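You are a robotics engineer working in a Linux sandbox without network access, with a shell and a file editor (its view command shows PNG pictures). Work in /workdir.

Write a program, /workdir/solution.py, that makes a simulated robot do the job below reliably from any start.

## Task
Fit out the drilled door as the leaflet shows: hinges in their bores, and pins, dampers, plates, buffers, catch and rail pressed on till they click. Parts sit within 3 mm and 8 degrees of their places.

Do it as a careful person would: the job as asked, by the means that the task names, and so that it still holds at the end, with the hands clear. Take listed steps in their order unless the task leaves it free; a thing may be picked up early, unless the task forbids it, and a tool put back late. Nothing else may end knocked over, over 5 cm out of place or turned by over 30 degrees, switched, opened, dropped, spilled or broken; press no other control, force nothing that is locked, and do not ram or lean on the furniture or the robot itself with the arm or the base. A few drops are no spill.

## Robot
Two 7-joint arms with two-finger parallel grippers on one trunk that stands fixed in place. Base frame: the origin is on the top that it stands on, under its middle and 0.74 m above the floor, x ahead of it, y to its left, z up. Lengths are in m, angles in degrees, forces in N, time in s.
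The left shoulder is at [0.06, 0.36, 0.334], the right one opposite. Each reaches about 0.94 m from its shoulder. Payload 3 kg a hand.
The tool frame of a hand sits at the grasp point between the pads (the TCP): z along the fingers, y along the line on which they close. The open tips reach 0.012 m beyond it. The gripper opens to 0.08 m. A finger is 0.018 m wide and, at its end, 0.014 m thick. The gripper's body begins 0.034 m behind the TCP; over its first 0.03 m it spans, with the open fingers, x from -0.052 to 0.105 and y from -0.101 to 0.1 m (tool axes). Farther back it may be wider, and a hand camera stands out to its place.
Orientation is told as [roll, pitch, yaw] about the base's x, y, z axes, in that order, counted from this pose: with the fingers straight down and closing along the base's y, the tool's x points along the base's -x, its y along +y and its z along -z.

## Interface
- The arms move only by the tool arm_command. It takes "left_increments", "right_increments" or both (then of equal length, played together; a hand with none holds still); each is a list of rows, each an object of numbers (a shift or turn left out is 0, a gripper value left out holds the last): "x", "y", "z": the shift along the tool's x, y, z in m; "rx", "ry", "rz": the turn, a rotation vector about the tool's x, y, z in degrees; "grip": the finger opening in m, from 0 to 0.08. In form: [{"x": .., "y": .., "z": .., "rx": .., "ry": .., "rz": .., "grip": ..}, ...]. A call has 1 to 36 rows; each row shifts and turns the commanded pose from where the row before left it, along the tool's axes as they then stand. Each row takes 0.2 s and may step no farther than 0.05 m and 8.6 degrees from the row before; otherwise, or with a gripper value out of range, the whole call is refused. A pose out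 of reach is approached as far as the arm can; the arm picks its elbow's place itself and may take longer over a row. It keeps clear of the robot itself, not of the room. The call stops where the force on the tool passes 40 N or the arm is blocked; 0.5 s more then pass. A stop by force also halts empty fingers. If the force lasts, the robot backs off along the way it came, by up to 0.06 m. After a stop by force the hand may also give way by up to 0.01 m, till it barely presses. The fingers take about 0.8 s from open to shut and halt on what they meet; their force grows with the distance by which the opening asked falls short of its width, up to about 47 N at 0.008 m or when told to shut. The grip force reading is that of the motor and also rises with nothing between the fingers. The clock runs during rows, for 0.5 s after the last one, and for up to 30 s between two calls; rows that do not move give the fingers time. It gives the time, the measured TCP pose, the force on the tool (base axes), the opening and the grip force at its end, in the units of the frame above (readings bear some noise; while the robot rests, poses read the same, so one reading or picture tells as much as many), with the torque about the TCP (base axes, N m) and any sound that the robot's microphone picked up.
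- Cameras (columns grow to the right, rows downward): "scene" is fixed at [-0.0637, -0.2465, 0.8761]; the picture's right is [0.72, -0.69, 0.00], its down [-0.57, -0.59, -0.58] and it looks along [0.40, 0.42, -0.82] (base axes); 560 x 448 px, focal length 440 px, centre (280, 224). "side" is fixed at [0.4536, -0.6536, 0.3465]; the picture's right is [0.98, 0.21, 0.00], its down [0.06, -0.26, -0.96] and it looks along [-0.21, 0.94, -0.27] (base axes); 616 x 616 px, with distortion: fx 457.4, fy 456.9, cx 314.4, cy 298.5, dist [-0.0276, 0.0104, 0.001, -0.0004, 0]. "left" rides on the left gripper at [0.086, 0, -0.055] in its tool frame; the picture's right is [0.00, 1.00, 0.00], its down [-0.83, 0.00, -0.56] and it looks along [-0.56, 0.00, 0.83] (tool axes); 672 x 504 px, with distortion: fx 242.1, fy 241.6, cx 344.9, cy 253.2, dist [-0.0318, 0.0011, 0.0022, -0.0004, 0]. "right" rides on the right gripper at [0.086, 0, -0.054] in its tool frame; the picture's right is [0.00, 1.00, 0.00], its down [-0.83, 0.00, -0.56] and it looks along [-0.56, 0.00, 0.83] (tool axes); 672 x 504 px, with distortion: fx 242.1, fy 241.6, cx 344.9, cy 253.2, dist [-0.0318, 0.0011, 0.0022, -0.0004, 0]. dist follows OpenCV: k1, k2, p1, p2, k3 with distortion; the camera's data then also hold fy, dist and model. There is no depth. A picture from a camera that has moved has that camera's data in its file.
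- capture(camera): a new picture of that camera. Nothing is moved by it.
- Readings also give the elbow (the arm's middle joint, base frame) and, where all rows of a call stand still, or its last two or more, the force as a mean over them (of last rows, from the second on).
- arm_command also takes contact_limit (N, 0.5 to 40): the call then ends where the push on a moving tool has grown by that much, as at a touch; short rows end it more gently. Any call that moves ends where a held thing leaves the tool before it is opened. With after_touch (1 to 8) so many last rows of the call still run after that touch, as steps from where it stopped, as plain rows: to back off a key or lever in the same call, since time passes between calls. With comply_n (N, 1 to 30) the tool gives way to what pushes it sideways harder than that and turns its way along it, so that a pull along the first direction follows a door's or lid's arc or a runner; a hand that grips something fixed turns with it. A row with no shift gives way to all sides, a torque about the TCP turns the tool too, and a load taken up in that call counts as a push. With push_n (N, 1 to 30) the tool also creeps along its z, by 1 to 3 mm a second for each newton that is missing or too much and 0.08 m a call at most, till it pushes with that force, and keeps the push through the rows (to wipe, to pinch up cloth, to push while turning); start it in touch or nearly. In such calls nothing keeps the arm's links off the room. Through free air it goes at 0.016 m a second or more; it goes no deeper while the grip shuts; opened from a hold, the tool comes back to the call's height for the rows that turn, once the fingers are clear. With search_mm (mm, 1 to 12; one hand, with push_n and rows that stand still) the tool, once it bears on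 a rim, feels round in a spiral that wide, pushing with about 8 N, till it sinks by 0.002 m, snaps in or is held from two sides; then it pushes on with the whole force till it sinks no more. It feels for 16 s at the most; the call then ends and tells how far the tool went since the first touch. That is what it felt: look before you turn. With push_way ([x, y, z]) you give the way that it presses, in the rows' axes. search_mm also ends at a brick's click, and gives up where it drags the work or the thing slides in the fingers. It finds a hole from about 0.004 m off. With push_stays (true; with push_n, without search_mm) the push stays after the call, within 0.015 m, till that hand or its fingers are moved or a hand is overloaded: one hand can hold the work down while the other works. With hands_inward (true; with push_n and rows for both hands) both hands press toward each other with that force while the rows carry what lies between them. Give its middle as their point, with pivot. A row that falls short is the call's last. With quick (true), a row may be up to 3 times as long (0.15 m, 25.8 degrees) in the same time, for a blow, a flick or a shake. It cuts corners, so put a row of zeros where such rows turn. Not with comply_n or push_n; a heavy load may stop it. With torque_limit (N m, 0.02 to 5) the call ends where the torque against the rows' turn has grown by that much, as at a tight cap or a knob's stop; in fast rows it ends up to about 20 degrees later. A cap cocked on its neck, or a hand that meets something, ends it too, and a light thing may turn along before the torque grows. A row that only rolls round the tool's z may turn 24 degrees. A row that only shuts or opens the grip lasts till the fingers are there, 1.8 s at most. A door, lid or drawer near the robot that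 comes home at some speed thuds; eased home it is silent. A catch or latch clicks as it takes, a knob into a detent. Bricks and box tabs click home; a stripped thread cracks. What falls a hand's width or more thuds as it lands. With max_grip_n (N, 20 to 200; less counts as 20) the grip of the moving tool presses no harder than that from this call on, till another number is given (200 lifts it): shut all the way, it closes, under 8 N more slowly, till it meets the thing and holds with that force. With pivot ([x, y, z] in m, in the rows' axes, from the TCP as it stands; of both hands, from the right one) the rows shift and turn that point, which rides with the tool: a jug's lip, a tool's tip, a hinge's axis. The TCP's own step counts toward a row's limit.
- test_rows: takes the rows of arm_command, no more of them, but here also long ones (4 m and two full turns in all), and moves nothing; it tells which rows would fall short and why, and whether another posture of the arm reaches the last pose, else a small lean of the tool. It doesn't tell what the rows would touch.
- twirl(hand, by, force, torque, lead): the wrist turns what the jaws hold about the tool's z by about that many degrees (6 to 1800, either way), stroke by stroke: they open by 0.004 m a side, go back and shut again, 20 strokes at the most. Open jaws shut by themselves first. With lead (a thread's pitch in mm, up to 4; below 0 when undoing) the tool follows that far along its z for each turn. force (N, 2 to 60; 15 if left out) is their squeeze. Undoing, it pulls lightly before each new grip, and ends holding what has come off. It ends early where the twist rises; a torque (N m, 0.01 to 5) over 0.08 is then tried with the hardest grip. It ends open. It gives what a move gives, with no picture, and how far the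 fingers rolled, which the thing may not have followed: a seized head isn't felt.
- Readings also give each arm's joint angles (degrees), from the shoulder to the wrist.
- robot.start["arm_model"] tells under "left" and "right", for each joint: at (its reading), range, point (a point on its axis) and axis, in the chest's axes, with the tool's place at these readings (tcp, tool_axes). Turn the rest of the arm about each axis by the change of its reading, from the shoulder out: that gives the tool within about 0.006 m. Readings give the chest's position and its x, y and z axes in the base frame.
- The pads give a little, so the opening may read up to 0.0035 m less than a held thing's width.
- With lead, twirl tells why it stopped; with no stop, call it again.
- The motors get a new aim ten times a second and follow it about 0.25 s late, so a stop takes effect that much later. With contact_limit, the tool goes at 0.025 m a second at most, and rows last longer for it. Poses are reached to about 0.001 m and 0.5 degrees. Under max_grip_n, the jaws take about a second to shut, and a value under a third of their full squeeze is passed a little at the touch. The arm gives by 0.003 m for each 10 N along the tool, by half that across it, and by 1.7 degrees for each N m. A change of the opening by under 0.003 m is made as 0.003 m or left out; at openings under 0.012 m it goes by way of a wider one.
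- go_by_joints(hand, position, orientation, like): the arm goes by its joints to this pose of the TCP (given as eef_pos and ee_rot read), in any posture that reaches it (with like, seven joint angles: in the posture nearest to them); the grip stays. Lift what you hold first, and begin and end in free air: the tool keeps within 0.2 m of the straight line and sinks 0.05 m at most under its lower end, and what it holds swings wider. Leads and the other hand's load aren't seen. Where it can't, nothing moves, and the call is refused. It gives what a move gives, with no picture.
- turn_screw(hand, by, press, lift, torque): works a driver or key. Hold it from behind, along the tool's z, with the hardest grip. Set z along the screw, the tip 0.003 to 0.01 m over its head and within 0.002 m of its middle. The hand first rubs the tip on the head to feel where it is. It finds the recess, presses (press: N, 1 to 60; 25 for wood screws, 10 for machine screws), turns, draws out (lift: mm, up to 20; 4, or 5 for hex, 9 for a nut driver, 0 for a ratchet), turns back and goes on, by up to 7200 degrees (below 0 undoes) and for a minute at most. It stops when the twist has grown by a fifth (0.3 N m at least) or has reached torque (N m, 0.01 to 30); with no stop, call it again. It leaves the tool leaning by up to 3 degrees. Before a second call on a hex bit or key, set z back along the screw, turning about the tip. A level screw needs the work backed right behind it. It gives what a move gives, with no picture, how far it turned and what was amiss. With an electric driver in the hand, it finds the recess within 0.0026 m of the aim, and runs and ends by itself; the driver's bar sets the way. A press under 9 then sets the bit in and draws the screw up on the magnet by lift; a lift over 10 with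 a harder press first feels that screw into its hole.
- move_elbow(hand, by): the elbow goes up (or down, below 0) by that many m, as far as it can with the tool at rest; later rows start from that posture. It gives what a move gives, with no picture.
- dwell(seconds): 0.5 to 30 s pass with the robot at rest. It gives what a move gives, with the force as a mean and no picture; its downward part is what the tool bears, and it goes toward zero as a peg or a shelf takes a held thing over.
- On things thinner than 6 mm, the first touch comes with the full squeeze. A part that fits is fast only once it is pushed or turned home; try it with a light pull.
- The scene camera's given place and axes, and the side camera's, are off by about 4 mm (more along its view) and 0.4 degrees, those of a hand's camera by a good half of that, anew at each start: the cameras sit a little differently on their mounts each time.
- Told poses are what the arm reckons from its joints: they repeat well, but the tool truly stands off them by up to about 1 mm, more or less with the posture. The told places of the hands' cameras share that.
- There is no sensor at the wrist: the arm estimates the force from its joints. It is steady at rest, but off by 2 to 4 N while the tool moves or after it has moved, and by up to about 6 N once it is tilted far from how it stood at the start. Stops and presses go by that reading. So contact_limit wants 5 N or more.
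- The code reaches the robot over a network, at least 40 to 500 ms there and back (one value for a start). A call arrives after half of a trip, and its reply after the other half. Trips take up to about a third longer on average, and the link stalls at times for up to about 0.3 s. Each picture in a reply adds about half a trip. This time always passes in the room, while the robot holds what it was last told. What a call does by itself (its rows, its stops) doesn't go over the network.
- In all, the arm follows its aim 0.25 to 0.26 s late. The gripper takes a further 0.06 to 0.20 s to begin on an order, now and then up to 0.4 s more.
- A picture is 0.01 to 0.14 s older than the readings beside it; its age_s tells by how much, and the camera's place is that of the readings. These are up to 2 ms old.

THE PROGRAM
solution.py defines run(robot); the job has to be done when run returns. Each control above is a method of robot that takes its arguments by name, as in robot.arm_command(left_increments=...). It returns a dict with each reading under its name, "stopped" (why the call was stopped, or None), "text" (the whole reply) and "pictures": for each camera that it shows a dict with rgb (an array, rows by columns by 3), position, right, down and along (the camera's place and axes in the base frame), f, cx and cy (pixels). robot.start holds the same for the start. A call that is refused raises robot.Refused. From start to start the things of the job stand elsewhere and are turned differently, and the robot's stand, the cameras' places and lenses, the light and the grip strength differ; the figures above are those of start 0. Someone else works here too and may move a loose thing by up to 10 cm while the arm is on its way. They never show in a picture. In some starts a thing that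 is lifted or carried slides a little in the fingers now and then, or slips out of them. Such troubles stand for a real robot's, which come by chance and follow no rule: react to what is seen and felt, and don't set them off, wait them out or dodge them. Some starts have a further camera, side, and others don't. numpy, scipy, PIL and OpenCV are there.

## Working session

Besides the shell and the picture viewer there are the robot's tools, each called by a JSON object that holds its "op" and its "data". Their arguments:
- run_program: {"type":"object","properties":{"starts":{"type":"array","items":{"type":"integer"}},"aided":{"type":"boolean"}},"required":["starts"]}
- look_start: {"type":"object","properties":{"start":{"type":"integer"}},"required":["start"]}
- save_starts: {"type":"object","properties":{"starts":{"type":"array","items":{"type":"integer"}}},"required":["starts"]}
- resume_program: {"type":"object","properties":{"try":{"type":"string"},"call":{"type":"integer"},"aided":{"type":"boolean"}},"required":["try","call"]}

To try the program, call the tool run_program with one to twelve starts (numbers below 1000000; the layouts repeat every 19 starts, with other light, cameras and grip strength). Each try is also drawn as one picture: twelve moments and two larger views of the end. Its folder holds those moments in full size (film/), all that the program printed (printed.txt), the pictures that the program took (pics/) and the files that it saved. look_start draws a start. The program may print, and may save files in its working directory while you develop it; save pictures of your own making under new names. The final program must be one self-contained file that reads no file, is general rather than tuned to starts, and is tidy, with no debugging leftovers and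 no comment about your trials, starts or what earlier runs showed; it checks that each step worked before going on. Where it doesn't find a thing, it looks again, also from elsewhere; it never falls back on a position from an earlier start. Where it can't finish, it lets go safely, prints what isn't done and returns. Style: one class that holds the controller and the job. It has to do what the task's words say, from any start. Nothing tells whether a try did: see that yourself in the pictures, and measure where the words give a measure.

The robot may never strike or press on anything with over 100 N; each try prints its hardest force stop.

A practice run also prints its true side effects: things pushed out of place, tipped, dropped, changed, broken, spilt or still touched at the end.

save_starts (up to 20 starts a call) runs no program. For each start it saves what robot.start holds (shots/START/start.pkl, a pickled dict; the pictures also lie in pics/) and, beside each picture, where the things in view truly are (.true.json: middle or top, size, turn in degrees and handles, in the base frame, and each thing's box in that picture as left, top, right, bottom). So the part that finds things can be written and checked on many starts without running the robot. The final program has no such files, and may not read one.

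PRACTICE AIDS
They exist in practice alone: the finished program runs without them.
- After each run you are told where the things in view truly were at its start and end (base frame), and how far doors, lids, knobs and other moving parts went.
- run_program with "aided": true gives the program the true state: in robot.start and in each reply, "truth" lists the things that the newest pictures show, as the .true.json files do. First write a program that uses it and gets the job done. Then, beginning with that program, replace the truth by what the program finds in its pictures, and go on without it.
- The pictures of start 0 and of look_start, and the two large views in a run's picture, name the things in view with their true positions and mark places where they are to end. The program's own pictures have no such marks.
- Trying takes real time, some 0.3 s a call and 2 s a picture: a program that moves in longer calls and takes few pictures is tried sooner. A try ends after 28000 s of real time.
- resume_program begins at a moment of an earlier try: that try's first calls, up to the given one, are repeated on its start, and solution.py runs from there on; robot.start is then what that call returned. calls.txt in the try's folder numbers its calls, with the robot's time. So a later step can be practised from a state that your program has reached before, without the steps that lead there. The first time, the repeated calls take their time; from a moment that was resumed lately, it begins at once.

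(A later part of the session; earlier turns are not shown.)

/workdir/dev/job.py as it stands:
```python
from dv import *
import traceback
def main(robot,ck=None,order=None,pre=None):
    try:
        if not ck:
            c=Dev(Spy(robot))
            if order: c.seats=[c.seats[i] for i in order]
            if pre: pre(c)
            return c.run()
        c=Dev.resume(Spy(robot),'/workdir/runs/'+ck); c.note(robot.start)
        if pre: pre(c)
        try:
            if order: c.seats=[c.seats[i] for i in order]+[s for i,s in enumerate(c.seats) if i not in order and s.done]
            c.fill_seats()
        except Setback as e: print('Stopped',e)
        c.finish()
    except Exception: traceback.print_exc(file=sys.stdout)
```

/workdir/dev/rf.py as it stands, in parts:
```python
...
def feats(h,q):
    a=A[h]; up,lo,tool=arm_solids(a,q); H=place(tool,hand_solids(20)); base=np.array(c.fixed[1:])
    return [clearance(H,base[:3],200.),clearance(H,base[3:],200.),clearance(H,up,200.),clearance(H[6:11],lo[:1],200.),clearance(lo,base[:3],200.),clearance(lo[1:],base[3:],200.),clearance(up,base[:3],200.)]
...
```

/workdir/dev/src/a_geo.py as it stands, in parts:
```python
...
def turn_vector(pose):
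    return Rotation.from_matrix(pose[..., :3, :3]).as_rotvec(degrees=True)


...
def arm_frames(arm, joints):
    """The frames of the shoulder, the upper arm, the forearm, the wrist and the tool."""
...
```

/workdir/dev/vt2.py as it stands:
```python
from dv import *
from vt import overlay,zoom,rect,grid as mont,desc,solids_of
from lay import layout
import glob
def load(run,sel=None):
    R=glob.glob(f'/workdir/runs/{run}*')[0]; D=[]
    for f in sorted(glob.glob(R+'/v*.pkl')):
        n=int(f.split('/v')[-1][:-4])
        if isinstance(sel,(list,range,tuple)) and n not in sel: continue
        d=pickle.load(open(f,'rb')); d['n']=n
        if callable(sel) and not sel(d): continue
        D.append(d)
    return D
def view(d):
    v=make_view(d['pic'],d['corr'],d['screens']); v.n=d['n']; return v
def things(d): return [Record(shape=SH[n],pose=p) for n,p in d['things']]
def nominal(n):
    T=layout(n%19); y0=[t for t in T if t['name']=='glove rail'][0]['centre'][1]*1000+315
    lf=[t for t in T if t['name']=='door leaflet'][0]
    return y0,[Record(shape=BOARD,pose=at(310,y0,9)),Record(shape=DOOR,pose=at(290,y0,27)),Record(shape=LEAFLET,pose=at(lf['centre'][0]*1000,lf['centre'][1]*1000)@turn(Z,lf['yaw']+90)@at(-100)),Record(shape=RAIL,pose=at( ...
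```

```bash
cd /workdir/dev; cat > rf2.py <<'E'
from rf import *
def jac(h,q):
    a=A[h]; T=arm_frames(a,q)[-1]; Tq=arm_frames(a,q+np.eye(7)*.01)[-1]
    return np.c_[(Tq[:,:3,3]-T[:3,3])/1000/np.radians(.01),turn_vector(Tq@inv(T))/.01].T
def smin(h,q,w=1): J=jac(h,q); J[3:]*=w; return np.linalg.svd(J,compute_uv=False)[-1]
S=np.array([smin(h,q) for h,_,q in ok]); print(len(S),np.percentile(S,[0,.2,1,2,5,10,50]).round(3).tolist())
for h,p,q,r in bad:
    f=feats(h,q); print(r[:12],h,'%.3f'%smin(h,q),'path %.3f'%min(smin(h,x) for x in np.linspace(p,q,12)),np.array(f)[[1,2,3]].round(),p.astype(int),q.round().astype(int))
E
python3 rf2.py | sed 's/  */ /g; s/\[ /[/g'
```

```text
2996 [0.008, 0.015, 0.022, 0.031, 0.048, 0.07, 0.168]
009_start11 L 0.182 path 0.182 [43. 200. 32.] [-44 -30 -1 141 -1 69 0] [56 28 23 113 0 59 -37]
009_start11 L 0.188 path 0.188 [50. 200. 38.] [57 20 22 124 15 47 30] [53 14 23 121 -3 54 -145]
009_start11 L 0.194 path 0.193 [28. 200. 46.] [57 20 22 124 15 47 30] [58 16 20 122 16 53 29]
009_start11 L 0.184 path 0.184 [55. 200. 16.] [57 20 22 124 15 47 30] [75 18 -1 110 6 58 77]
009_start3/ R 0.078 path 0.078 [55. 98. 26.] [-80 30 97 156 -50 40 35] [-109 34 100 171 -58 51 59]
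012_start11 R 0.065 path 0.019 [200. 163. 27.] [-55 -17 101 148 33 33 -36] [-71 20 99 152 48 50 -85]
014_start11 L 0.106 path 0.027 [89. 76. 24.] [124 3 -78 149 12 43 -40] [127 40 -104 165 45 55 53]
014_start11 L 0.045 path 0.037 [200. 171. 55.] [-37 15 96 146 69 11 71] [-15 2 68 153 32 21 -61]
014_start11 R 0.077 path 0.060 [130. 94. 82.] [-66 15 100 146 -24 39 -89] [-40 33 93 166 -66 36 -175]
014_start11 R 0.065 path 0.065 [128. 94. 84.] [-47 24 93 134 -31 52 -155] [-41 25 96 167 -59 30 -181]
014_start11 L 0.028 path 0.004 [198. 172. 65.] [38 3 -60 155 -129 -12 -24] [40 1 -42 152 -96 -2 -5]
014_start11 L 0.057 path 0.004 [177. 172. 72.] [38 3 -60 155 -129 -12 -24] [34 0 -43 156 -89 6 -6]
014_start4/ L 0.060 path 0.030 [175. 161. 27.] [-35 4 78 146 -9 53 -12] [-69 18 95 151 -23 48 -69]
014_start4/ L 0.050 path 0.028 [189. 173. 29.] [-35 4 78 146 -9 53 -12] [-78 14 95 151 -26 47 -109]
014_start4/ R 0.079 path 0.079 [101. 87. 58.] [-24 34 74 130 -46 50 22] [-54 31 100 167 -62 36 29]
014_start4/ R 0.077 path 0.077 [103. 62. 47.] [-24 34 74 130 -46 50 22] [-57 30 102 168 -60 34 -49]
014_start4/ R 0.078 path 0.078 [103. 89. 50.] [-24 34 74 130 -46 50 22] [-56 31 99 167 -61 35 41]
014_start4/ R 0.040 path 0.040 [18. -2. 45.] [-81 16 116 162 123 -13 20] [-83 13 112 169 143 -20 35]
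015_start17 L 0.070 path 0.070 [44. -1. 64.] [-59 -41 67 158 -118 -5 -179] [-57 -22 71 165 -147 -3 -181]
015_start17 L 0.068 path 0.068 [44. -12. 63.] [-59 -41 67 158 -118 -5 -179] [-54 -20 64 168 -144 -3 -175]
015_start17 L 0.073 path 0.055 [34. -6. 63.] [15 -23 -71 167 100 13 -173] [18 -22 -68 168 139 -4 -175]
016_start1/ L 0.181 path 0.181 [25. 200. 45.] [96 4 -19 134 -5 32 -12] [122 20 -28 135 -37 32 77]
016_start1/ L 0.143 path 0.084 [107. 200. 39.] [95 12 -16 144 0 3 -6] [89 20 -8 153 -2 -26 5]
016_start1/ L 0.088 path 0.088 [91. 200. 57.] [95 12 -16 144 0 3 -6] [56 17 25 150 -4 -9 11]
017_start0/ L 0.020 path 0.002 [156. 156. 63.] [-33 6 38 158 148 -30 -159] [-22 -2 33 159 96 -4 -104]
017_start0/ L 0.024 path 0.015 [143. 94. 66.] [-33 6 38 158 148 -30 -159] [-41 -14 53 162 109 -1 -119]
017_start0/ L 0.032 path 0.004 [153. 150. 67.] [-33 6 38 158 148 -30 -159] [-21 -5 26 158 104 0 -95]
017_start0/ L 0.039 path 0.005 [163. 168. 66.] [-23 -12 18 163 108 -14 -113] [-14 -14 2 165 69 3 -61]
017_start0/ L 0.093 path 0.007 [156. 197. 57.] [-23 -12 18 163 108 -14 -113] [-16 -13 16 164 63 18 -66]
017_start0/ L 0.071 path 0.006 [200. 200. 62.] [-23 -12 18 163 108 -14 -113] [-17 -9 6 158 67 10 -78]
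017_start0/ L 0.024 path 0.012 [200. 172. 63.] [0 -18 -10 154 135 -25 -148] [-1 -13 -2 155 92 -3 -97]
017_start0/ L 0.035 path 0.014 [194. 135. 67.] [0 -18 -10 154 135 -25 -148] [-4 -17 -15 160 84 1 -96]
017_start0/ L 0.029 path 0.015 [189. 166. 59.] [1 -15 -8 160 89 -16 -92] [6 -13 -10 166 45 -7 -37]
017_start0/ L 0.027 path 0.009 [200. 184. 63.] [23 -18 -33 144 124 -25 -137] [14 -14 -18 149 85 -3 -89]
017_start0/ L 0.018 path 0.007 [200. 148. 58.] [23 -18 -33 144 124 -25 -137] [21 -19 -28 154 75 -8 -93]
017_start0/ L 0.008 path 0.008 [147. 118. 59.] [46 -5 -33 160 -36 12 -77] [51 -1 -50 161 -93 -7 -59]
017_start0/ R 0.095 path 0.023 [200. 200. 64.] [97 18 -64 141 -110 -11 -57] [100 19 -66 136 -67 8 -49]
017_start0/ R 0.118 path 0.021 [200. 200. 65.] [97 18 -64 141 -110 -11 -57] [85 20 -31 132 -56 12 -35]
017_start0/ R 0.107 path 0.024 [200. 200. 63.] [97 18 -64 141 -110 -11 -57] [90 14 -43 138 -76 13 -44]
017_start0/ R 0.045 path 0.008 [200. 192. 57.] [119 29 -89 137 -117 -26 -45] [119 28 -76 139 -78 -9 -14]
017_start0/ R 0.112 path 0.013 [200. 200. 70.] [109 38 -76 130 -100 -12 -35] [107 34 -60 127 -60 4 3]
017_start0/ R 0.109 path 0.012 [200. 200. 68.] [109 38 -76 130 -100 -12 -35] [108 34 -67 130 -62 1 -18]
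017_start0/ R 0.124 path 0.010 [186. 200. 73.] [98 37 -66 113 -99 -15 -23] [89 30 -35 118 -48 10 -12]
017_start0/ R 0.108 path 0.006 [200. 200. 69.] [98 37 -66 113 -99 -15 -23] [94 33 -51 115 -54 5 -18]
017_start0/ R 0.089 path 0.011 [200. 200. 70.] [98 37 -66 113 -99 -15 -23] [83 34 -40 112 -72 5 -15]
017_start0/ R 0.049 path 0.007 [200. 200. 59.] [107 47 -79 104 -113 -28 0] [98 39 -54 110 -75 -7 -20]
017_start16 L 0.061 path 0.007 [200. 159. 67.] [-39 5 31 162 149 -28 12] [-46 -10 71 147 94 13 -31]
017_start16 L 0.047 path 0.003 [186. 182. 67.] [-39 5 31 162 149 -28 12] [-16 -1 27 154 95 4 -30]
017_start16 L 0.007 path 0.002 [122. 126. 59.] [-39 5 31 162 149 -28 12] [-28 -2 41 160 107 -7 -16]
017_start16 L 0.053 path 0.016 [200. 191. 65.] [-22 -12 19 160 122 -10 -26] [-4 -10 19 155 86 5 -54]
017_start16 L 0.016 path 0.010 [162. 72. 64.] [73 10 -77 159 -148 -30 -42] [58 -9 -65 161 -106 -3 -81]
017_start16 L 0.092 path 0.004 [200. 183. 62.] [59 3 -58 154 -114 -10 -64] [61 -4 -56 153 -67 10 -103]
017_start16 L 0.018 path 0.006 [200. 173. 60.] [82 7 -70 152 -135 -24 37] [74 8 -49 148 -89 -6 40]
017_start16 L 0.123 path 0.123 [73. 200. 43.] [29 11 0 106 0 75 23] [79 49 -12 79 -5 60 29]
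017_start16 L 0.121 path 0.121 [73. 200. 54.] [63 33 -18 92 9 69 20] [96 55 -37 79 19 61 17]
017_start16 L 0.123 path 0.123 [73. 200. 28.] [63 33 -18 92 9 69 20] [57 50 17 78 -30 64 41]
```

```bash
cd /workdir/dev; cat > rf3.py <<'E'
from rf import *
def smin(h,q):
    a=A[h]; T=arm_frames(a,q)[-1][:,None]; Tq=arm_frames(a,q[:,None]+np.eye(7)*.01)[-1]
    J=np.concatenate([(Tq-T)[...,:3,3]/1000/np.radians(.01),turn_vector((Tq@inv(T)).reshape(-1,4,4)).reshape(-1,7,3)/.01],2)
    return np.linalg.svd(J,compute_uv=False)[:,-1]
O=[(h,p,q,smin(h,np.linspace(p,q,12)).min()) for h,p,q in ok if p is not None]; B=np.array([smin(h,np.linspace(p,q,12)).min() for h,p,q,_ in bad]); S=np.array([o[3] for o in O])
e=[0,.005,.01,.015,.02,.03,.04,.06,.08,.12,1]
print(e); print(np.histogram(S,e)[0]); print(np.histogram(B,e)[0])
for h,p,q,s in O:
    if s<.012: print(h,'%.3f'%s,p.astype(int).tolist(),q.astype(int).tolist())
E
python3 rf3.py | sed 's/, / /g' | head -50
```

```text
[0 0.005 0.01 0.015 0.02 0.03 0.04 0.06 0.08 0.12 1]
[  11   24   21   26   71   72  165  233  532 1837]
[ 8 11  8  2  5  2  2  8  2  8]
L 0.010 [-16 -22 69 165 43 30 13] [-56 -3 93 153 23 50 18]
L 0.009 [-56 -3 93 153 23 50 18] [-70 -1 66 136 -16 80 -25]
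L 0.003 [-18 -36 64 137 36 65 -38] [-86 15 91 161 137 -26 -91]
L 0.008 [-85 15 90 161 138 -25 -92] [-83 -26 84 155 46 37 -29]
R 0.009 [-41 -8 88 150 16 31 -59] [-42 13 81 162 -16 32 -137]
R 0.006 [-36 6 102 144 -10 61 -30] [-36 -21 42 161 16 62 0]
R 0.005 [-68 4 108 140 -6 41 -104] [-79 -14 48 151 23 74 -24]
R 0.009 [-80 30 97 156 -50 40 35] [-84 -44 71 168 50 70 -40]
R 0.009 [-55 -17 101 148 33 33 -36] [-47 12 98 155 13 4 -29]
L 0.009 [-40 -20 101 159 -7 10 52] [-28 19 70 145 0 44 -115]
L 0.005 [-62 13 120 148 -14 12 26] [-56 -2 79 146 -9 31 16]
L 0.012 [-35 -20 85 163 0 18 58] [-27 19 84 125 -22 56 -79]
L 0.006 [-88 -11 -1 166 -90 -2 34] [-80 -1 -22 165 -129 -19 55]
L 0.006 [2 -10 -96 164 -128 -21 45] [14 22 -88 162 -144 -28 -82]
L 0.006 [27 -10 -69 162 -110 4 -96] [36 14 -85 160 -142 -23 -67]
L 0.004 [38 3 -60 155 -129 -12 -24] [37 0 -52 155 -88 3 -12]
R 0.012 [-56 -5 72 154 74 12 -118] [-74 9 89 157 111 -8 -85]
R 0.003 [-56 15 92 149 113 -18 -40] [-36 6 90 138 86 -10 -38]
R 0.006 [-12 -3 51 146 114 3 23] [-4 9 39 159 155 -30 -1]
R 0.004 [-16 -5 18 148 117 -2 10] [0 9 36 159 156 -30 -1]
R 0.005 [0 9 39 159 158 -30 0] [-8 0 25 154 119 -5 -1]
R 0.006 [-12 -10 19 141 88 13 4] [5 -1 28 141 132 -14 5]
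R 0.006 [-20 -12 21 145 82 14 -5] [-6 -3 32 148 117 -12 -1]
R 0.010 [-6 -3 32 148 117 -12 -1] [-13 10 42 160 159 -30 5]
R 0.007 [-14 10 45 160 158 -30 6] [-20 -8 35 150 121 1 -3]
L 0.008 [-5 -1 -50 164 128 -20 -53] [-8 -6 -52 164 84 10 -88]
L 0.012 [-115 20 118 161 -18 72 -167] [-86 -5 74 148 -1 72 -132]
L 0.011 [-63 -10 82 153 -20 -10 -134] [-46 -2 60 156 -34 -11 -80]
L 0.011 [-46 -2 60 156 -34 -11 -80] [-42 4 62 159 -20 -13 -87]
L 0.002 [-2 -5 -19 151 128 -28 -98] [0 1 -16 165 105 0 -91]
L 0.006 [15 -13 -53 165 132 -22 -109] [10 3 -44 167 123 -5 -92]
L 0.008 [10 3 -44 167 123 -5 -92] [16 -12 -51 168 126 -19 -99]
L 0.011 [37 16 -81 148 -86 -6 -145] [53 26 -111 146 -127 -27 -151]
R 0.002 [-18 -4 25 154 100 2 10] [-7 8 40 160 148 -29 17]
R 0.011 [-44 6 86 157 123 -11 -25] [-17 5 66 153 91 2 -60]
L 0.008 [56 36 -105 154 47 40 -13] [64 -5 -89 156 57 28 -44]
L 0.005 [120 -17 -84 151 88 41 53] [120 17 -94 158 76 49 59]
L 0.007 [21 -10 -80 161 134 -17 -153] [39 6 -86 162 141 -12 -53]
L 0.003 [53 -5 -50 156 -71 -2 -70] [60 -4 -69 152 -105 -16 -65]
L 0.009 [-59 4 67 157 97 -1 -70] [-85 6 86 160 141 -22 -113]
L 0.009 [27 -2 -48 153 -98 7 -33] [70 12 -77 159 -149 -24 -47]
L 0.008 [73 10 -77 159 -148 -30 -42] [59 3 -58 154 -114 -10 -64]
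L 0.004 [59 3 -58 154 -114 -10 -64] [62 -2 -50 153 -76 9 -93]
L 0.003 [-39 2 -14 156 -100 -4 50] [-67 5 0 162 -133 -25 56]
L 0.012 [68 8 -52 148 -119 -12 49] [62 9 -36 145 -79 2 48]
```

```bash
cd /workdir; ls; ls dev dev/src; wc -l dev/src/*; cat solution.py; ls runs | tail -5
```

```text
dev
pics
runs
shots
solution.py
start0
dev:
__pycache__
base.py
build.py
c2left.npy
cal0.py
closeup.py
col2.py
collect.py
crop.py
d2.py
devkit.py
dims.py
dv.py
e1.py
ed.py
ev.sh
ex.py
fake.py
gv.py
ht.py
ht2.py
ht3.py
ht4.py
ih.py
job.py
kin.py
lay.py
leafrect.py
lf.py
lg.sh
log.txt
mont.py
mv.py
pf.py
pr.sh
pt.py
rf.py
rf2.py
rf3.py
rt.py
s1.py
s2.py
src
src_014
src_v1
st.py
t1.py
t10.py
t11.py
t12.py
t13.py
t14.py
t15.py
t2.py
t3.py
t4.py
t5.py
t6.py
t7.py
t8.py
t9.py
tb.py
vis0.py
vt.py
vt2.py
x1.py

dev/src:
__pycache__
a_geo.py
b_things.py
c_vis.py
d_ctl.py
      0 dev/src/__pycache__
    212 dev/src/a_geo.py
    186 dev/src/b_things.py
    301 dev/src/c_vis.py
    960 dev/src/d_ctl.py
   1659 total
import sys; sys.path.insert(0,'/workdir/dev')
from job import main
def run(robot): main(robot)
015_start17
016_start1
016_start4
017_start0
017_start16wc: dev/src/__pycache__: Is a directory
```

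```bash
cd /workdir/dev; cat src/a_geo.py src/b_things.py
```

```text
"""Fits out a drilled cabinet door with two arms, guided by the hand cameras.

Lengths are in mm, angles in degrees, forces in N; poses are 4 x 4 matrices in the base frame.
A solid is a box or cylinder: its pose, with the half sizes and a "round" flag in the last row.
"""
import heapq
from itertools import product
from types import SimpleNamespace as Record

import cv2
import numpy as np
from scipy.spatial.transform import Rotation

X, Y, Z = np.eye(3)


class Setback(Exception):
    """A step did not go as planned and has to be tried afresh."""


# ---------------------------------------------------------------- geometry

def shift(vector):
    vector = np.asarray(vector, float)
    pose = np.tile(np.eye(4), vector.shape[:-1] + (1, 1))
    pose[..., :3, 3] = vector
    return pose


def turn(axis, angle=1.0):
    vector = np.multiply.outer(angle, axis)
    pose = shift(0 * vector)
    pose[..., :3, :3] = Rotation.from_rotvec(vector.reshape(-1, 3), degrees=True).as_matrix().reshape(
        vector.shape + (3,))
    return pose


def turn_vector(pose):
    return Rotation.from_matrix(pose[..., :3, :3]).as_rotvec(degrees=True)


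def put(pose, points):
    return np.asarray(points) @ np.swapaxes(pose[..., :3, :3], -1, -2) + (
        pose[:3, 3] if pose.ndim == 2 else pose[..., None, :3, 3])


def unit(vectors):
    vectors = np.asarray(vectors) + 1e-9
    return vectors / np.linalg.norm(vectors, axis=-1, keepdims=True)


def combine(*stacks):
    """All products of one pose from each stack."""
    poses = np.eye(4)[None]
    for stack in stacks:
        poses = (poses[:, None] @ np.reshape(stack, (-1, 4, 4))).reshape(-1, 4, 4)
    return poses


inv, norm = np.linalg.inv, np.linalg.norm
DOWN = turn(Y, 180)


def box(x0, x1, y0, y1, z0, z1, pose=np.eye(4), is_round=False):
    solid = pose @ shift([(x0 + x1) / 2, (y0 + y1) / 2, (z0 + z1) / 2])
    solid[3] = abs(x1 - x0) / 2, abs(y1 - y0) / 2, abs(z1 - z0) / 2, is_round
    return solid


def cylinder(radius, z0, z1, pose=np.eye(4)):
    return box(-radius, radius, -radius, radius, z0, z1, pose, True)


def place(pose, solids):
    frames = np.array(solids)
    frames[..., 3, :] = 0, 0, 0, 1
    placed = pose[..., None, :, :] @ frames
    placed[..., 3, :] = np.asarray(solids)[..., 3, :]
    return placed


def grown(solids, margin):
    solids = np.array(solids)
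    solids[..., 3, :3] += margin
    return solids


def clearance(bodies, obstacles, far=20.0):
    """The gap between each body (a stack of solids) and the obstacles, by separating axes."""
    a, b = bodies.reshape(-1, 4, 4), np.reshape(obstacles, (-1, 4, 4))
    gaps = np.full(len(a), far)
    if len(a):
        size_a, size_b = ((abs(s[:, :3, :3]) * s[:, 3:, :3]).sum(2) for s in (a, b))
        low, high = (a[:, :3, 3] - size_a).min(0) - far, (a[:, :3, 3] + size_a).max(0) + far
        near = ((b[:, :3, 3] + size_b > low) & (b[:, :3, 3] - size_b < high)).all(1)
        b, size_b = b[near], size_b[near]
        i, j = np.nonzero(np.logical_and.reduce(
            [abs(a[:, k, 3:] - b[:, k, 3]) - size_a[:, k:k + 1] - size_b[:, k] < far for k in range(3)]))
        for start in range(0, len(i), 20000):
            chunk = slice(start, start + 20000)
            np.minimum.at(gaps, i[chunk], separation(a[i[chunk]], b[j[chunk]]))
    return gaps.reshape(bodies.shape[:-2]).min(-1)


def separation(a, b):
    apart = (a[:, :3, 3] - b[:, :3, 3])[:, None]
    u, v = a[:, :3, :3].transpose(0, 2, 1), b[:, :3, :3].transpose(0, 2, 1)
    radial = [apart - w[:, 2:] * (apart * w[:, 2:]).sum(2, keepdims=True) for w in (u, v)]
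    axes = unit(np.concatenate([u, v, np.cross(u[:, :, None], v[:, None]).reshape(-1, 9, 3), *radial], 1))
    gap = abs((axes * apart).sum(2))
    for s in (a, b):
        x, y, z = np.moveaxis(abs(axes @ s[:, :3, :3]) * s[:, 3:, :3], 2, 0)
        gap -= z + np.where(s[:, 3, 3:] > 0, np.hypot(x, y), x + y)
    return gap.max(1)


def blocked(points, eye, solids):
    """Which points have one of the solids between them and the eye."""
    solids = np.reshape(solids, (-1, 4, 4))
    half = solids[:, 3:, :3] - 0.1
    start = (points - solids[:, None, :3, 3]) @ solids[:, :3, :3]
    ray = (eye - points) @ solids[:, :3, :3] + 1e-9
    first, last = (-half * np.sign(ray) - start) / ray, (half * np.sign(ray) - start) / ray
    r = solids[:, 3, 3] > 0
    a, b = (ray[r, :, :2] ** 2).sum(2), (start[r, :, :2] * ray[r, :, :2]).sum(2)
    root = np.sqrt(np.maximum(b * b - a * ((start[r, :, :2] ** 2).sum(2) - half[r, :, 0] ** 2), 0))
    first[r, :, :2], last[r, :, :2] = ((-b - root) / a)[..., None], ((-b + root) / a)[..., None]
    return (np.minimum(last.min(2), 1) > np.maximum(first.max(2), 0) + 1e-5).any(0)


# ---------------------------------------------------------------- the robot

UPPER_ARM, FOREARM, HAND = np.array([[82.5, 0, 316], [-82.5, 0, 384], [-88, 0, 207]])
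ACROSS = turn(X, 90)
PALM = np.array([
    box(-21, 21, -104, 104, -60, -32), box(-34, 34, -106, 106, -140, -56), box(-55, -20, -23, 23, -83, -36),
    box(-18, 18, -17, 17, -19, 13, shift([88, 0, -65]) @ turn(Y, -34)), box(30, 85, -10, 10, -100, -68),
    cylinder(52, -295, -100)])
SPREAD = 7
FINGERS = np.array([box(-width, width, 0, side * thickness, z0, z1) for side in (1, -1)
                    for width, thickness, z0, z1 in ((9, 14.5, -2, 12), (10, 21, -14, -2), (11, 27, -34, -14))])


def fingers(opening):
    solids = np.tile(FINGERS, np.shape(opening) + (1, 1, 1))
    solids[..., 1, 3] += np.multiply.outer(opening, np.sign(FINGERS[:, 1, 3])) / 2
    return solids


def hand_solids(opening):
    return np.concatenate([fingers(opening), PALM])


def arm_frames(arm, joints):
    """The frames of the shoulder, the upper arm, the forearm, the wrist and the tool."""
    q = np.moveaxis(joints * arm.signs, -1, 0)
    shoulder = shift(arm.shoulder) @ turn(Z, q[0])
    upper = shoulder @ turn(Y, q[1]) @ turn(Z, q[2])
    fore = upper @ shift(UPPER_ARM) @ turn(Y, q[3])
    wrist = fore @ shift(FOREARM) @ turn(Z, q[4]) @ turn(Y, q[5])
    return shoulder, upper, fore, wrist, wrist @ shift(HAND) @ turn(Z, q[6])


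def arm_solids(arm, joints):
    """The solids of the upper arm, those of the forearm, and the tool's pose."""
    shoulder, upper, fore, wrist, tool = arm_frames(arm, joints)
    upper = [place(shoulder, [cylinder(60, -125, 125, ACROSS)]),
             place(upper, [cylinder(65, 0, 290), cylinder(65, -115, 115, shift(UPPER_ARM) @ ACROSS)])]
    lower = [place(fore, [cylinder(65, 60, 384, shift([-82.5, 0, 0]))]), place(wrist, [cylinder(58, -130, 130, ACROSS)])]
    return np.concatenate(upper, -3), np.concatenate(lower, -3), tool


def postures(arm, poses):
    """For each tool pose, the joint angles of many postures that reach it and the strain of each."""
    q7 = np.arange(arm.limits[6, 0] + 4, arm.limits[6, 1], 6.0) * arm.signs[6]
    wrist = poses[:, None] @ turn(Z, -q7)
    reach = ((poses[:, None, None, :3, 3] - arm.shoulder) @ wrist[..., :3, :3])[..., 0, :] - HAND
    a, b = norm(UPPER_ARM), norm(FOREARM)
    lean_a, lean_b = np.arctan2(UPPER_ARM[0], UPPER_ARM[2]), np.arctan2(FOREARM[0], FOREARM[2])
    with np.errstate(invalid="ignore"):
        q4 = lean_a - lean_b + np.arccos(((reach ** 2).sum(-1) - a * a - b * b) / (2 * a * b))
        x, z = a * np.sin(lean_a - q4) + FOREARM[0], a * np.cos(lean_a - q4) + FOREARM[2]
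        q5 = np.arcsin(-reach[..., 1] / x)
    i, j = np.nonzero(np.isfinite(q5))
    q5 = np.stack([q5[i, j], np.pi - q5[i, j]], 1)
    q6 = np.arctan2(x[i, j, None] * np.cos(q5), z[i, j, None]) - np.arctan2(reach[i, j, :1], reach[i, j, 2:])
    q4, q5, q6 = np.degrees(np.broadcast_arrays(q4[i, j, None], q5, q6))
    upper = wrist[i, j, None] @ turn(Y, -q6) @ turn(Z, -q5) @ turn(Y, -q4)
    q1, q2, q3 = np.degrees([np.arctan2(upper[..., 1, 2], upper[..., 0, 2]), np.arccos(np.clip(upper[..., 2, 2], -1, 1)),
                             np.arctan2(upper[..., 2, 1], -upper[..., 2, 0])])
    found = np.stack([q1, q2, q3, q4, q5, q6, 0 * q1 + q7[j, None]], -1)
    found = np.concatenate([found, found * [1, -1, 1, 1, 1, 1, 1] + [180, 0, 180, 0, 0, 0, 0]], 1) * arm.signs
    middle, span = arm.limits.mean(1), np.diff(arm.limits)[:, 0] / 2
    found = (found - middle + 180) % 360 - 180 + middle
    room = span - abs(found - middle)
    elbow_drop = np.tile(1 - upper[..., 2, :3] @ UPPER_ARM / a, 2)
    load = (3 * np.exp(-np.maximum(room, 0) / [12, 8, 12, 6, 12, 10, 12]).sum(-1) + 1.5 * elbow_drop
            + 3 * np.exp((30 - found[..., 3]) / 8) + 1.5 * np.exp((found[..., 3] - 166) / 3)
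            + (found[..., 4] / 110) ** 2 + (found[..., 2] / 95) ** 4)
    for refused in arm.refused:
        load += 4 * np.exp(-(norm((found - refused)[..., :6], axis=-1) / 25) ** 2)
    joints, strain = np.zeros((len(poses), len(q7), 4, 7)), np.full((len(poses), len(q7), 4), np.inf)
    joints[i, j], strain[i, j] = found, np.where(room.min(-1) > 3, load, np.inf)
    return joints.reshape(-1, 4 * len(q7), 7), strain.reshape(-1, 4 * len(q7))


def best_postures(arm, poses, near, pull=0.003):
    """The easiest posture for each pose, drawn towards the joint angles near, and its cost."""
    joints, cost = postures(arm, poses)
    cost = cost + pull * norm(joints - np.reshape(near, (-1, 1, 7)), axis=2)
    best = np.arange(len(poses)), cost.argmin(1)
    return joints[best], cost[best]
from a_geo import *


# ---------------------------------------------------------------- the things

def at(x=0.0, y=0.0, z=0.0):
    return shift([x, y, z])


def line(a, b, step):
    """Edge samples: rows of point, direction and length."""
    a, b = np.array([a, b], float)
    count = max(1, round(norm(b - a) / step))
    points = a + np.outer((np.arange(count) + 0.5) / count, b - a)
    return np.c_[points, np.tile(np.r_[unit(b - a), norm(b - a) / count], (count, 1))]


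def ring(radius, pose, step=1.5):
    count = max(12, round(2 * np.pi * radius / step))
    spokes = pose @ turn(Z, np.arange(count) * 360 / count) @ shift(radius * X)
    return np.c_[spokes[:, :3, 3], spokes[:, :3, 1], np.full(count, 2 * np.pi * radius / count)]


def rectangle(x, y, pose, step=1.5):
    corners = put(pose, [[x, y, 0], [-x, y, 0], [-x, -y, 0], [x, -y, 0]])
    return np.vstack([line(corners[i - 1], corners[i], step) for i in range(4)])


def shape(name, solids, marks=(), step=1.5, unseen=(), spots=(), rests=(), shaft=0, pinches=(), presses=None,
          turns=1, travel=0):
    """A rigid thing's model.

    Marks are edges beside those of the solids; unseen solids have no edges. Spots are (point, the way
    it faces, tint). Rests are the directions that can point down when it lies loose. It looks the same
    in so many turns about its z, and goes home by travel from where it first meets its seat.
    """
    edges = list(marks)
    for solid in solids:
        pose, (x, y, z, is_round) = np.r_[solid[:3], [[0, 0, 0, 1]]], solid[3]
        for end in (pose @ at(z=z), pose @ at(z=-z)):
            edges.append(ring(x, end, step) if is_round else rectangle(x, y, end, step))
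        if not is_round:
            edges += [line(*put(pose, [[a, b, -z], [a, b, z]]), step) for a in (x, -x) for b in (y, -y)]
    edges = np.vstack(edges)
    middle = (edges[:, :3].min(0) + edges[:, :3].max(0)) / 2
    every_solid = np.array([*solids, *unseen])
    return Record(name=name, solids=every_solid, turned=[s for s in solids if s[3, 3]], edges=edges, step=step,
                  middle=middle, radius=norm(edges[:, :3] - middle, axis=1).max(), spots=spots, rests=rests,
                  shaft=shaft, travel=travel or shaft, symmetry=turn(Z, np.arange(turns) * 360 / turns),
                  flip=shift(middle) @ turn(X, 180) @ shift(-middle), presses=presses,
                  grasps=np.concatenate([grasps(every_solid, *pinch) for pinch in pinches]) if pinches else None)


GRASP = np.dtype([("pose", float, (4, 4)), ("width", float), ("opening", float), ("use", int), ("cost", float)])
MOVING, PASSING, FITTING, DRAGGING = range(4)
ON_X, ON_Z = turn(Z, 90), turn(X, 90)


def listed(poses, width, opening, cost, use=MOVING):
    found = np.zeros(len(poses), GRASP)
    found["pose"], found["width"], found["opening"], found["use"], found["cost"] = poses, width, opening, use, cost
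    return found


def grasps(solids, pinch, width, use, cost=0.0):
    """The ways to close the fingers on a point along the y of the pinch, and what they are good for."""
    on_pad = np.array([[x, 0, z] for x in (0, 5.5, -5.5) for z in (8.5, 3.5)])
    poses = combine(pinch, turn(Z, [0, 180]), turn(Y, np.arange(0, 360, 15)), shift(-on_pad))
    found = listed(poses, width, width + SPREAD, cost + np.tile(0.08 * abs(on_pad).sum(1), 48), use)
    way_in = place(at(z=-12), hand_solids(width + SPREAD))
    return found[clearance(place(poses, np.concatenate([hand_solids(width + 4), way_in])), solids, 2.0) > 1.4]


def pushes(spot, opening, leans=()):
    """The ways to set the fingertips on a spot that faces up: squarely, or leaning with their edge on it."""
    poses, costs = [DOWN], [0]
    for lean, beyond, side in product(leans, (0, 2.5, 5), (1, -1)):
        poses.append(at(side * beyond) @ DOWN @ turn(Y, side * lean) @ at(side * 9))
        costs.append(0.3 + beyond * lean / 50 + 0.3 * (beyond == 0))
    return listed(combine(spot, turn(Z, [0, 180]), poses, at(z=-12)), opening, opening, costs * 2)


def rough_grasps(form, pose, traits):
    """Grasps of a part at this pose, each by its yaw, pitch, roll, the part's place on the pads and the play."""
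    yaw, pitch, roll, across, depth, play = traits.T
    tools = turn(Z, yaw) @ DOWN @ turn(Y, pitch) @ turn(X, roll)
    tools = inv(pose) @ shift(put(pose, form.middle + 3 * Z * (form.shaft > 0))) @ tools
    solids = place(inv(tools), form.solids)
    x, y, z = np.moveaxis(abs(solids[..., 1, :3]) * solids[..., 3, :3], 2, 0)
    half = z + np.where(solids[..., 3, 3] > 0, np.hypot(x, y), x + y)
    low, high = (solids[..., 1, 3] - half).min(1), (solids[..., 1, 3] + half).max(1)
    cost = (0.03 * across ** 2 + 0.015 * depth ** 2 + 0.1 * (high - low - np.min(high - low)) + (roll / 12) ** 2
            + 0.15 * (SPREAD - play) ** 2 + 100 * (high - low > 70))
    return listed(tools @ shift(np.c_[-across, (low + high) / 2, -depth]), high - low, high - low + play, cost)


def tight_grasps(form, pose, obstacles, random):
    """Breeds grasps from all sides that fit into a tight place; they are only good for moving the part."""
    low, high = np.array([[-180, -40, -20, -6.5, 3, 3], [180, 45, 20, 6.5, 10, SPREAD]])
    traits = random.uniform(low, high, (3000, 6))
    for scatter in 0.15, 0.1, 0.07, 0.05, 0.03, 0.02:
        found = rough_grasps(form, pose, traits)
        tools, hands = pose @ found["pose"], hands_of(found)
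        gap = np.min([clearance(place(tools @ at(z=z), hands), obstacles, 3.0) for z in (0, -20)], 0)
        gap = np.minimum(gap, clearance(place(found["pose"], PALM[:3]), form.solids, 5.0) - 2)
        order = np.argsort(0.25 * found["cost"] + (traits[:, 1] / 70) ** 2 - gap - np.minimum(gap, 1))
        best = np.concatenate([order[(traits[order, 0] + 180) // 20 == sector][:5] for sector in range(18)])
        traits = traits[best] + random.normal(0, scatter, (14, len(best), 6)) * np.r_[60, (high - low)[1:]]
        traits = np.clip(traits.reshape(-1, 6), low, high)
    return found[gap > 0]


def hands_of(grasps, margin=0):
    """The solids of the open hand for each grasp, with a margin round the palm."""
    return np.concatenate([fingers(grasps["opening"]), np.tile(grown(PALM, margin), (len(grasps), 1, 1, 1))], 1)


DARK, ORANGE, BLUE = range(3)


def peg(name, radii, heights, tint, *rests):
    """A shaft with a head on it, by the radii and the upper ends of the shaft, the head and its crown."""
    (thin, wide, crown), (shaft, rim, length) = radii, heights
    return shape(name, [cylinder(thin, 1.2, shaft), cylinder(wide, shaft, rim)],
                 [ring(thin - 1.3, at(), 1), ring(crown, at(z=length), 1)], step=1.0,
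                 unseen=[cylinder(thin - 1.3, 0, 1.2), cylinder(crown, rim, length)], rests=(-Z, Z, X, *rests),
                 shaft=shaft, turns=24, spots=[([0, 0, z], 0 * Z, tint) for z in (4, shaft, shaft + 3)],
                 pinches=[(at(z=rim - 2.4), 2 * wide, FITTING), (at(z=shaft - 5), 2 * thin, PASSING),
                          (at(z=shaft - 6.3), 2 * thin, PASSING, 0.4)],
                 presses=pushes(at(z=length), 0, (1, 6, 12, 20, 27)))


TABLE = box(-300, 900, -1000, 1000, -100, 0)
TRUNK = [cylinder(48, 0, 95), box(-95, 62, -40, 40, 90, 122), cylinder(28, 0, 900, at(z=100) @ turn(Y, -14.5))]
BOARD = shape("board", [box(-135, 135, -254, -226, 0, 16), box(-85, 85, -329, -301, 0, 16),
                        box(-140, -112, -329, -301, 0, 16)],
              [ring(3.8 if x < 50 else 2.7, at(x, -240, 16)) for x in range(-115, 116, 46)]
              + [ring(4.8, at(-126, -315, 16)), rectangle(153, 378, at(), 4), rectangle(155, 380, at(z=-9), 4)],
              step=4, unseen=[box(-155, 155, -380, 380, -9, 0)])
DOOR = shape("door", [box(-110, 110, -180, 180, -18, 0)],
             [ring(radius, at(x, y * side)) for x, y, radius in (
                 (87.5, 105, 17.3), (81.5, 129, 3.8), (81.5, 81, 3.8), (-25, 64, 3.7), (-90, 155, 2.5))
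              for side in (1, -1)] + [ring(4.8, at(-88))], step=4)
SHEET = turn(Y, -60)
LEAFLET = shape("leaflet", [box(8, 305, -210, 210, -1, 0, SHEET)],
                [rectangle(43.5, y, SHEET @ at(x, side * y), 4) for x, y, side in (
                    (58.5, 100.5, 1), (58.5, 100.5, -1), (232.5, 100.5, 1), (232.5, 100.5, -1), (145.5, 50.2, 1),
                    (145.5, 50.2, -1))] + [rectangle(34, 56, SHEET @ at(53, -101), 2)],
                step=8, unseen=[box(0, 305, -210, 210, -150, -1, SHEET)])

HINGE = shape(
    "hinge", [cylinder(17, 0, 12), box(-15, 2, -33, 33, 12, 13.5), box(-4, 16, -10, 10, 13.5, 22),
              box(3, 15, -8, 8, 22, 70)],
    [ring(4, at(-6, y, 13.5)) for y in (24, -24)] + [ring(2.75, at(3, 0, z) @ turn(Y, 90)) for z in (33, 57)],
    rests=(-Z, [1, 0, 0.035], [-1, 0, 0.3], [0.7, 0.7, 0.1], [0.7, -0.7, 0.1], [-0.5, 0.75, 0.4], [-0.5, -0.75, 0.4]),
    pinches=[(at(9, 0, 60), 16, FITTING), (at(9, 0, 60) @ ON_X, 12, FITTING, 0.5), (at(9, 0, 34), 16, PASSING),
             (at(9, 0, 34) @ ON_X, 12, PASSING), (at(0, 0, 6), 34, PASSING, 1)], travel=12)
DAMPER = shape(
    "damper", [box(-8.75, 8.75, -10.75, 10.75, 0, 22), box(-21.75, -8.75, -8.5, 8.5, 0, 21)],
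    [rectangle(6.15, 8.15, at(z=z)) for z in (0, 22)] + [ring(4.75, at(-15.5, 0, 21))],
    spots=[([-15.5, 0, 21], Z, BLUE)] * 4 + [([0, 0, 22], Z, DARK), ([0, 0, 0], -Z, DARK)],
    rests=(-Z, Z, X, -X, Y, -Y), travel=48, presses=pushes(at(z=22), 18.5),
    pinches=[(at(0, 0, 16), 21.5, FITTING), (at(-6.5, 0, 17) @ ON_X, 30.5, FITTING, 1), (at(0, 0, 4.5), 21.5, PASSING),
             (at(-15, 0, 10.5), 17, PASSING), (at(-6.5, 0, 4.5) @ ON_X, 30.5, PASSING), (at(-5, 0, 11) @ ON_Z, 22, PASSING)])
PLATE = shape(
    "plate", [box(-8.75, 8.75, -10.75, 10.75, 0, 24), box(8.75, 11.75, -26, 26, 4, 20)],
    [rectangle(6.15, 8.15, at(z=z)) for z in (0, 24)] + [ring(4, at(8.6, y, 12) @ turn(Y, 90)) for y in (18.7, -18.7)],
    spots=[([0, 0, 24], Z, DARK), ([0, 0, 0], -Z, DARK)] * 2,
    rests=(-Z, Z, X, -X, [-0.66, 0.75, 0], [-0.66, -0.75, 0]), travel=26, presses=pushes(at(z=24), 18.5),
    pinches=[(at(-2.5, 0, 18.5), 21.5, FITTING), (at(1.5, 0, 17) @ ON_X, 20.5, FITTING), (at(-2.5, 0, 4.5), 21.5, PASSING),
             (at(-2.5, 0, 12) @ ON_Z, 24, PASSING)] + [(at(10.25, y, 12) @ ON_X, 3, PASSING, 1) for y in (20, -20)])
PIN = peg("pin", (3.6, 6, 4.9), (12, 20.8, 22), DARK)
BUFFER = peg("buffer", (2.25, 7, 5.5), (9, 18.3, 20), ORANGE, [0.85, 0, 0.53])
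CATCH = peg("catch", (4.4, 9, 5.6), (12, 19.9, 21.6), BLUE)
RAIL = shape(
    "rail", [cylinder(6, -82, 82, at(z=45) @ ACROSS)] + [
        cylinder(radius, z0, z1, at(y=y)) for y in (64, -64) for radius, z0, z1 in ((3.5, 0, 11), (5.2, 11, 40))],
    step=2.5, rests=(X,), shaft=11, turns=2, presses=pushes(at(z=51) @ ON_X, 0),
    pinches=[(at(z=45) @ ON_X, 12, FITTING), (at(0, 64, 26) @ ON_X, 10.4, PASSING), (at(0, 64, 26), 10.4, PASSING),
             (at(0, 35, 45) @ ON_Z, 12, PASSING)])
SMALL_PARTS = (HINGE, DAMPER, PLATE, PIN, BUFFER, CATCH)

CUPS = [at(87.5, y, -12) for y in (105, -105)]
SEATS = ([(HINGE, cup) for cup in CUPS] + [(PIN, cup @ at(-6, y, 1.5)) for cup in CUPS for y in (24, -24)]
         + [(DAMPER, cup @ at(9, 0, 22)) for cup in CUPS] + [(PLATE, cup @ at(9, 0, 44)) for cup in CUPS]
         + [(BUFFER, at(-90, y, -9)) for y in (155, -155)] + [(CATCH, at(-88, 0, -12)), (RAIL, at(-25, 0, -11))])
```

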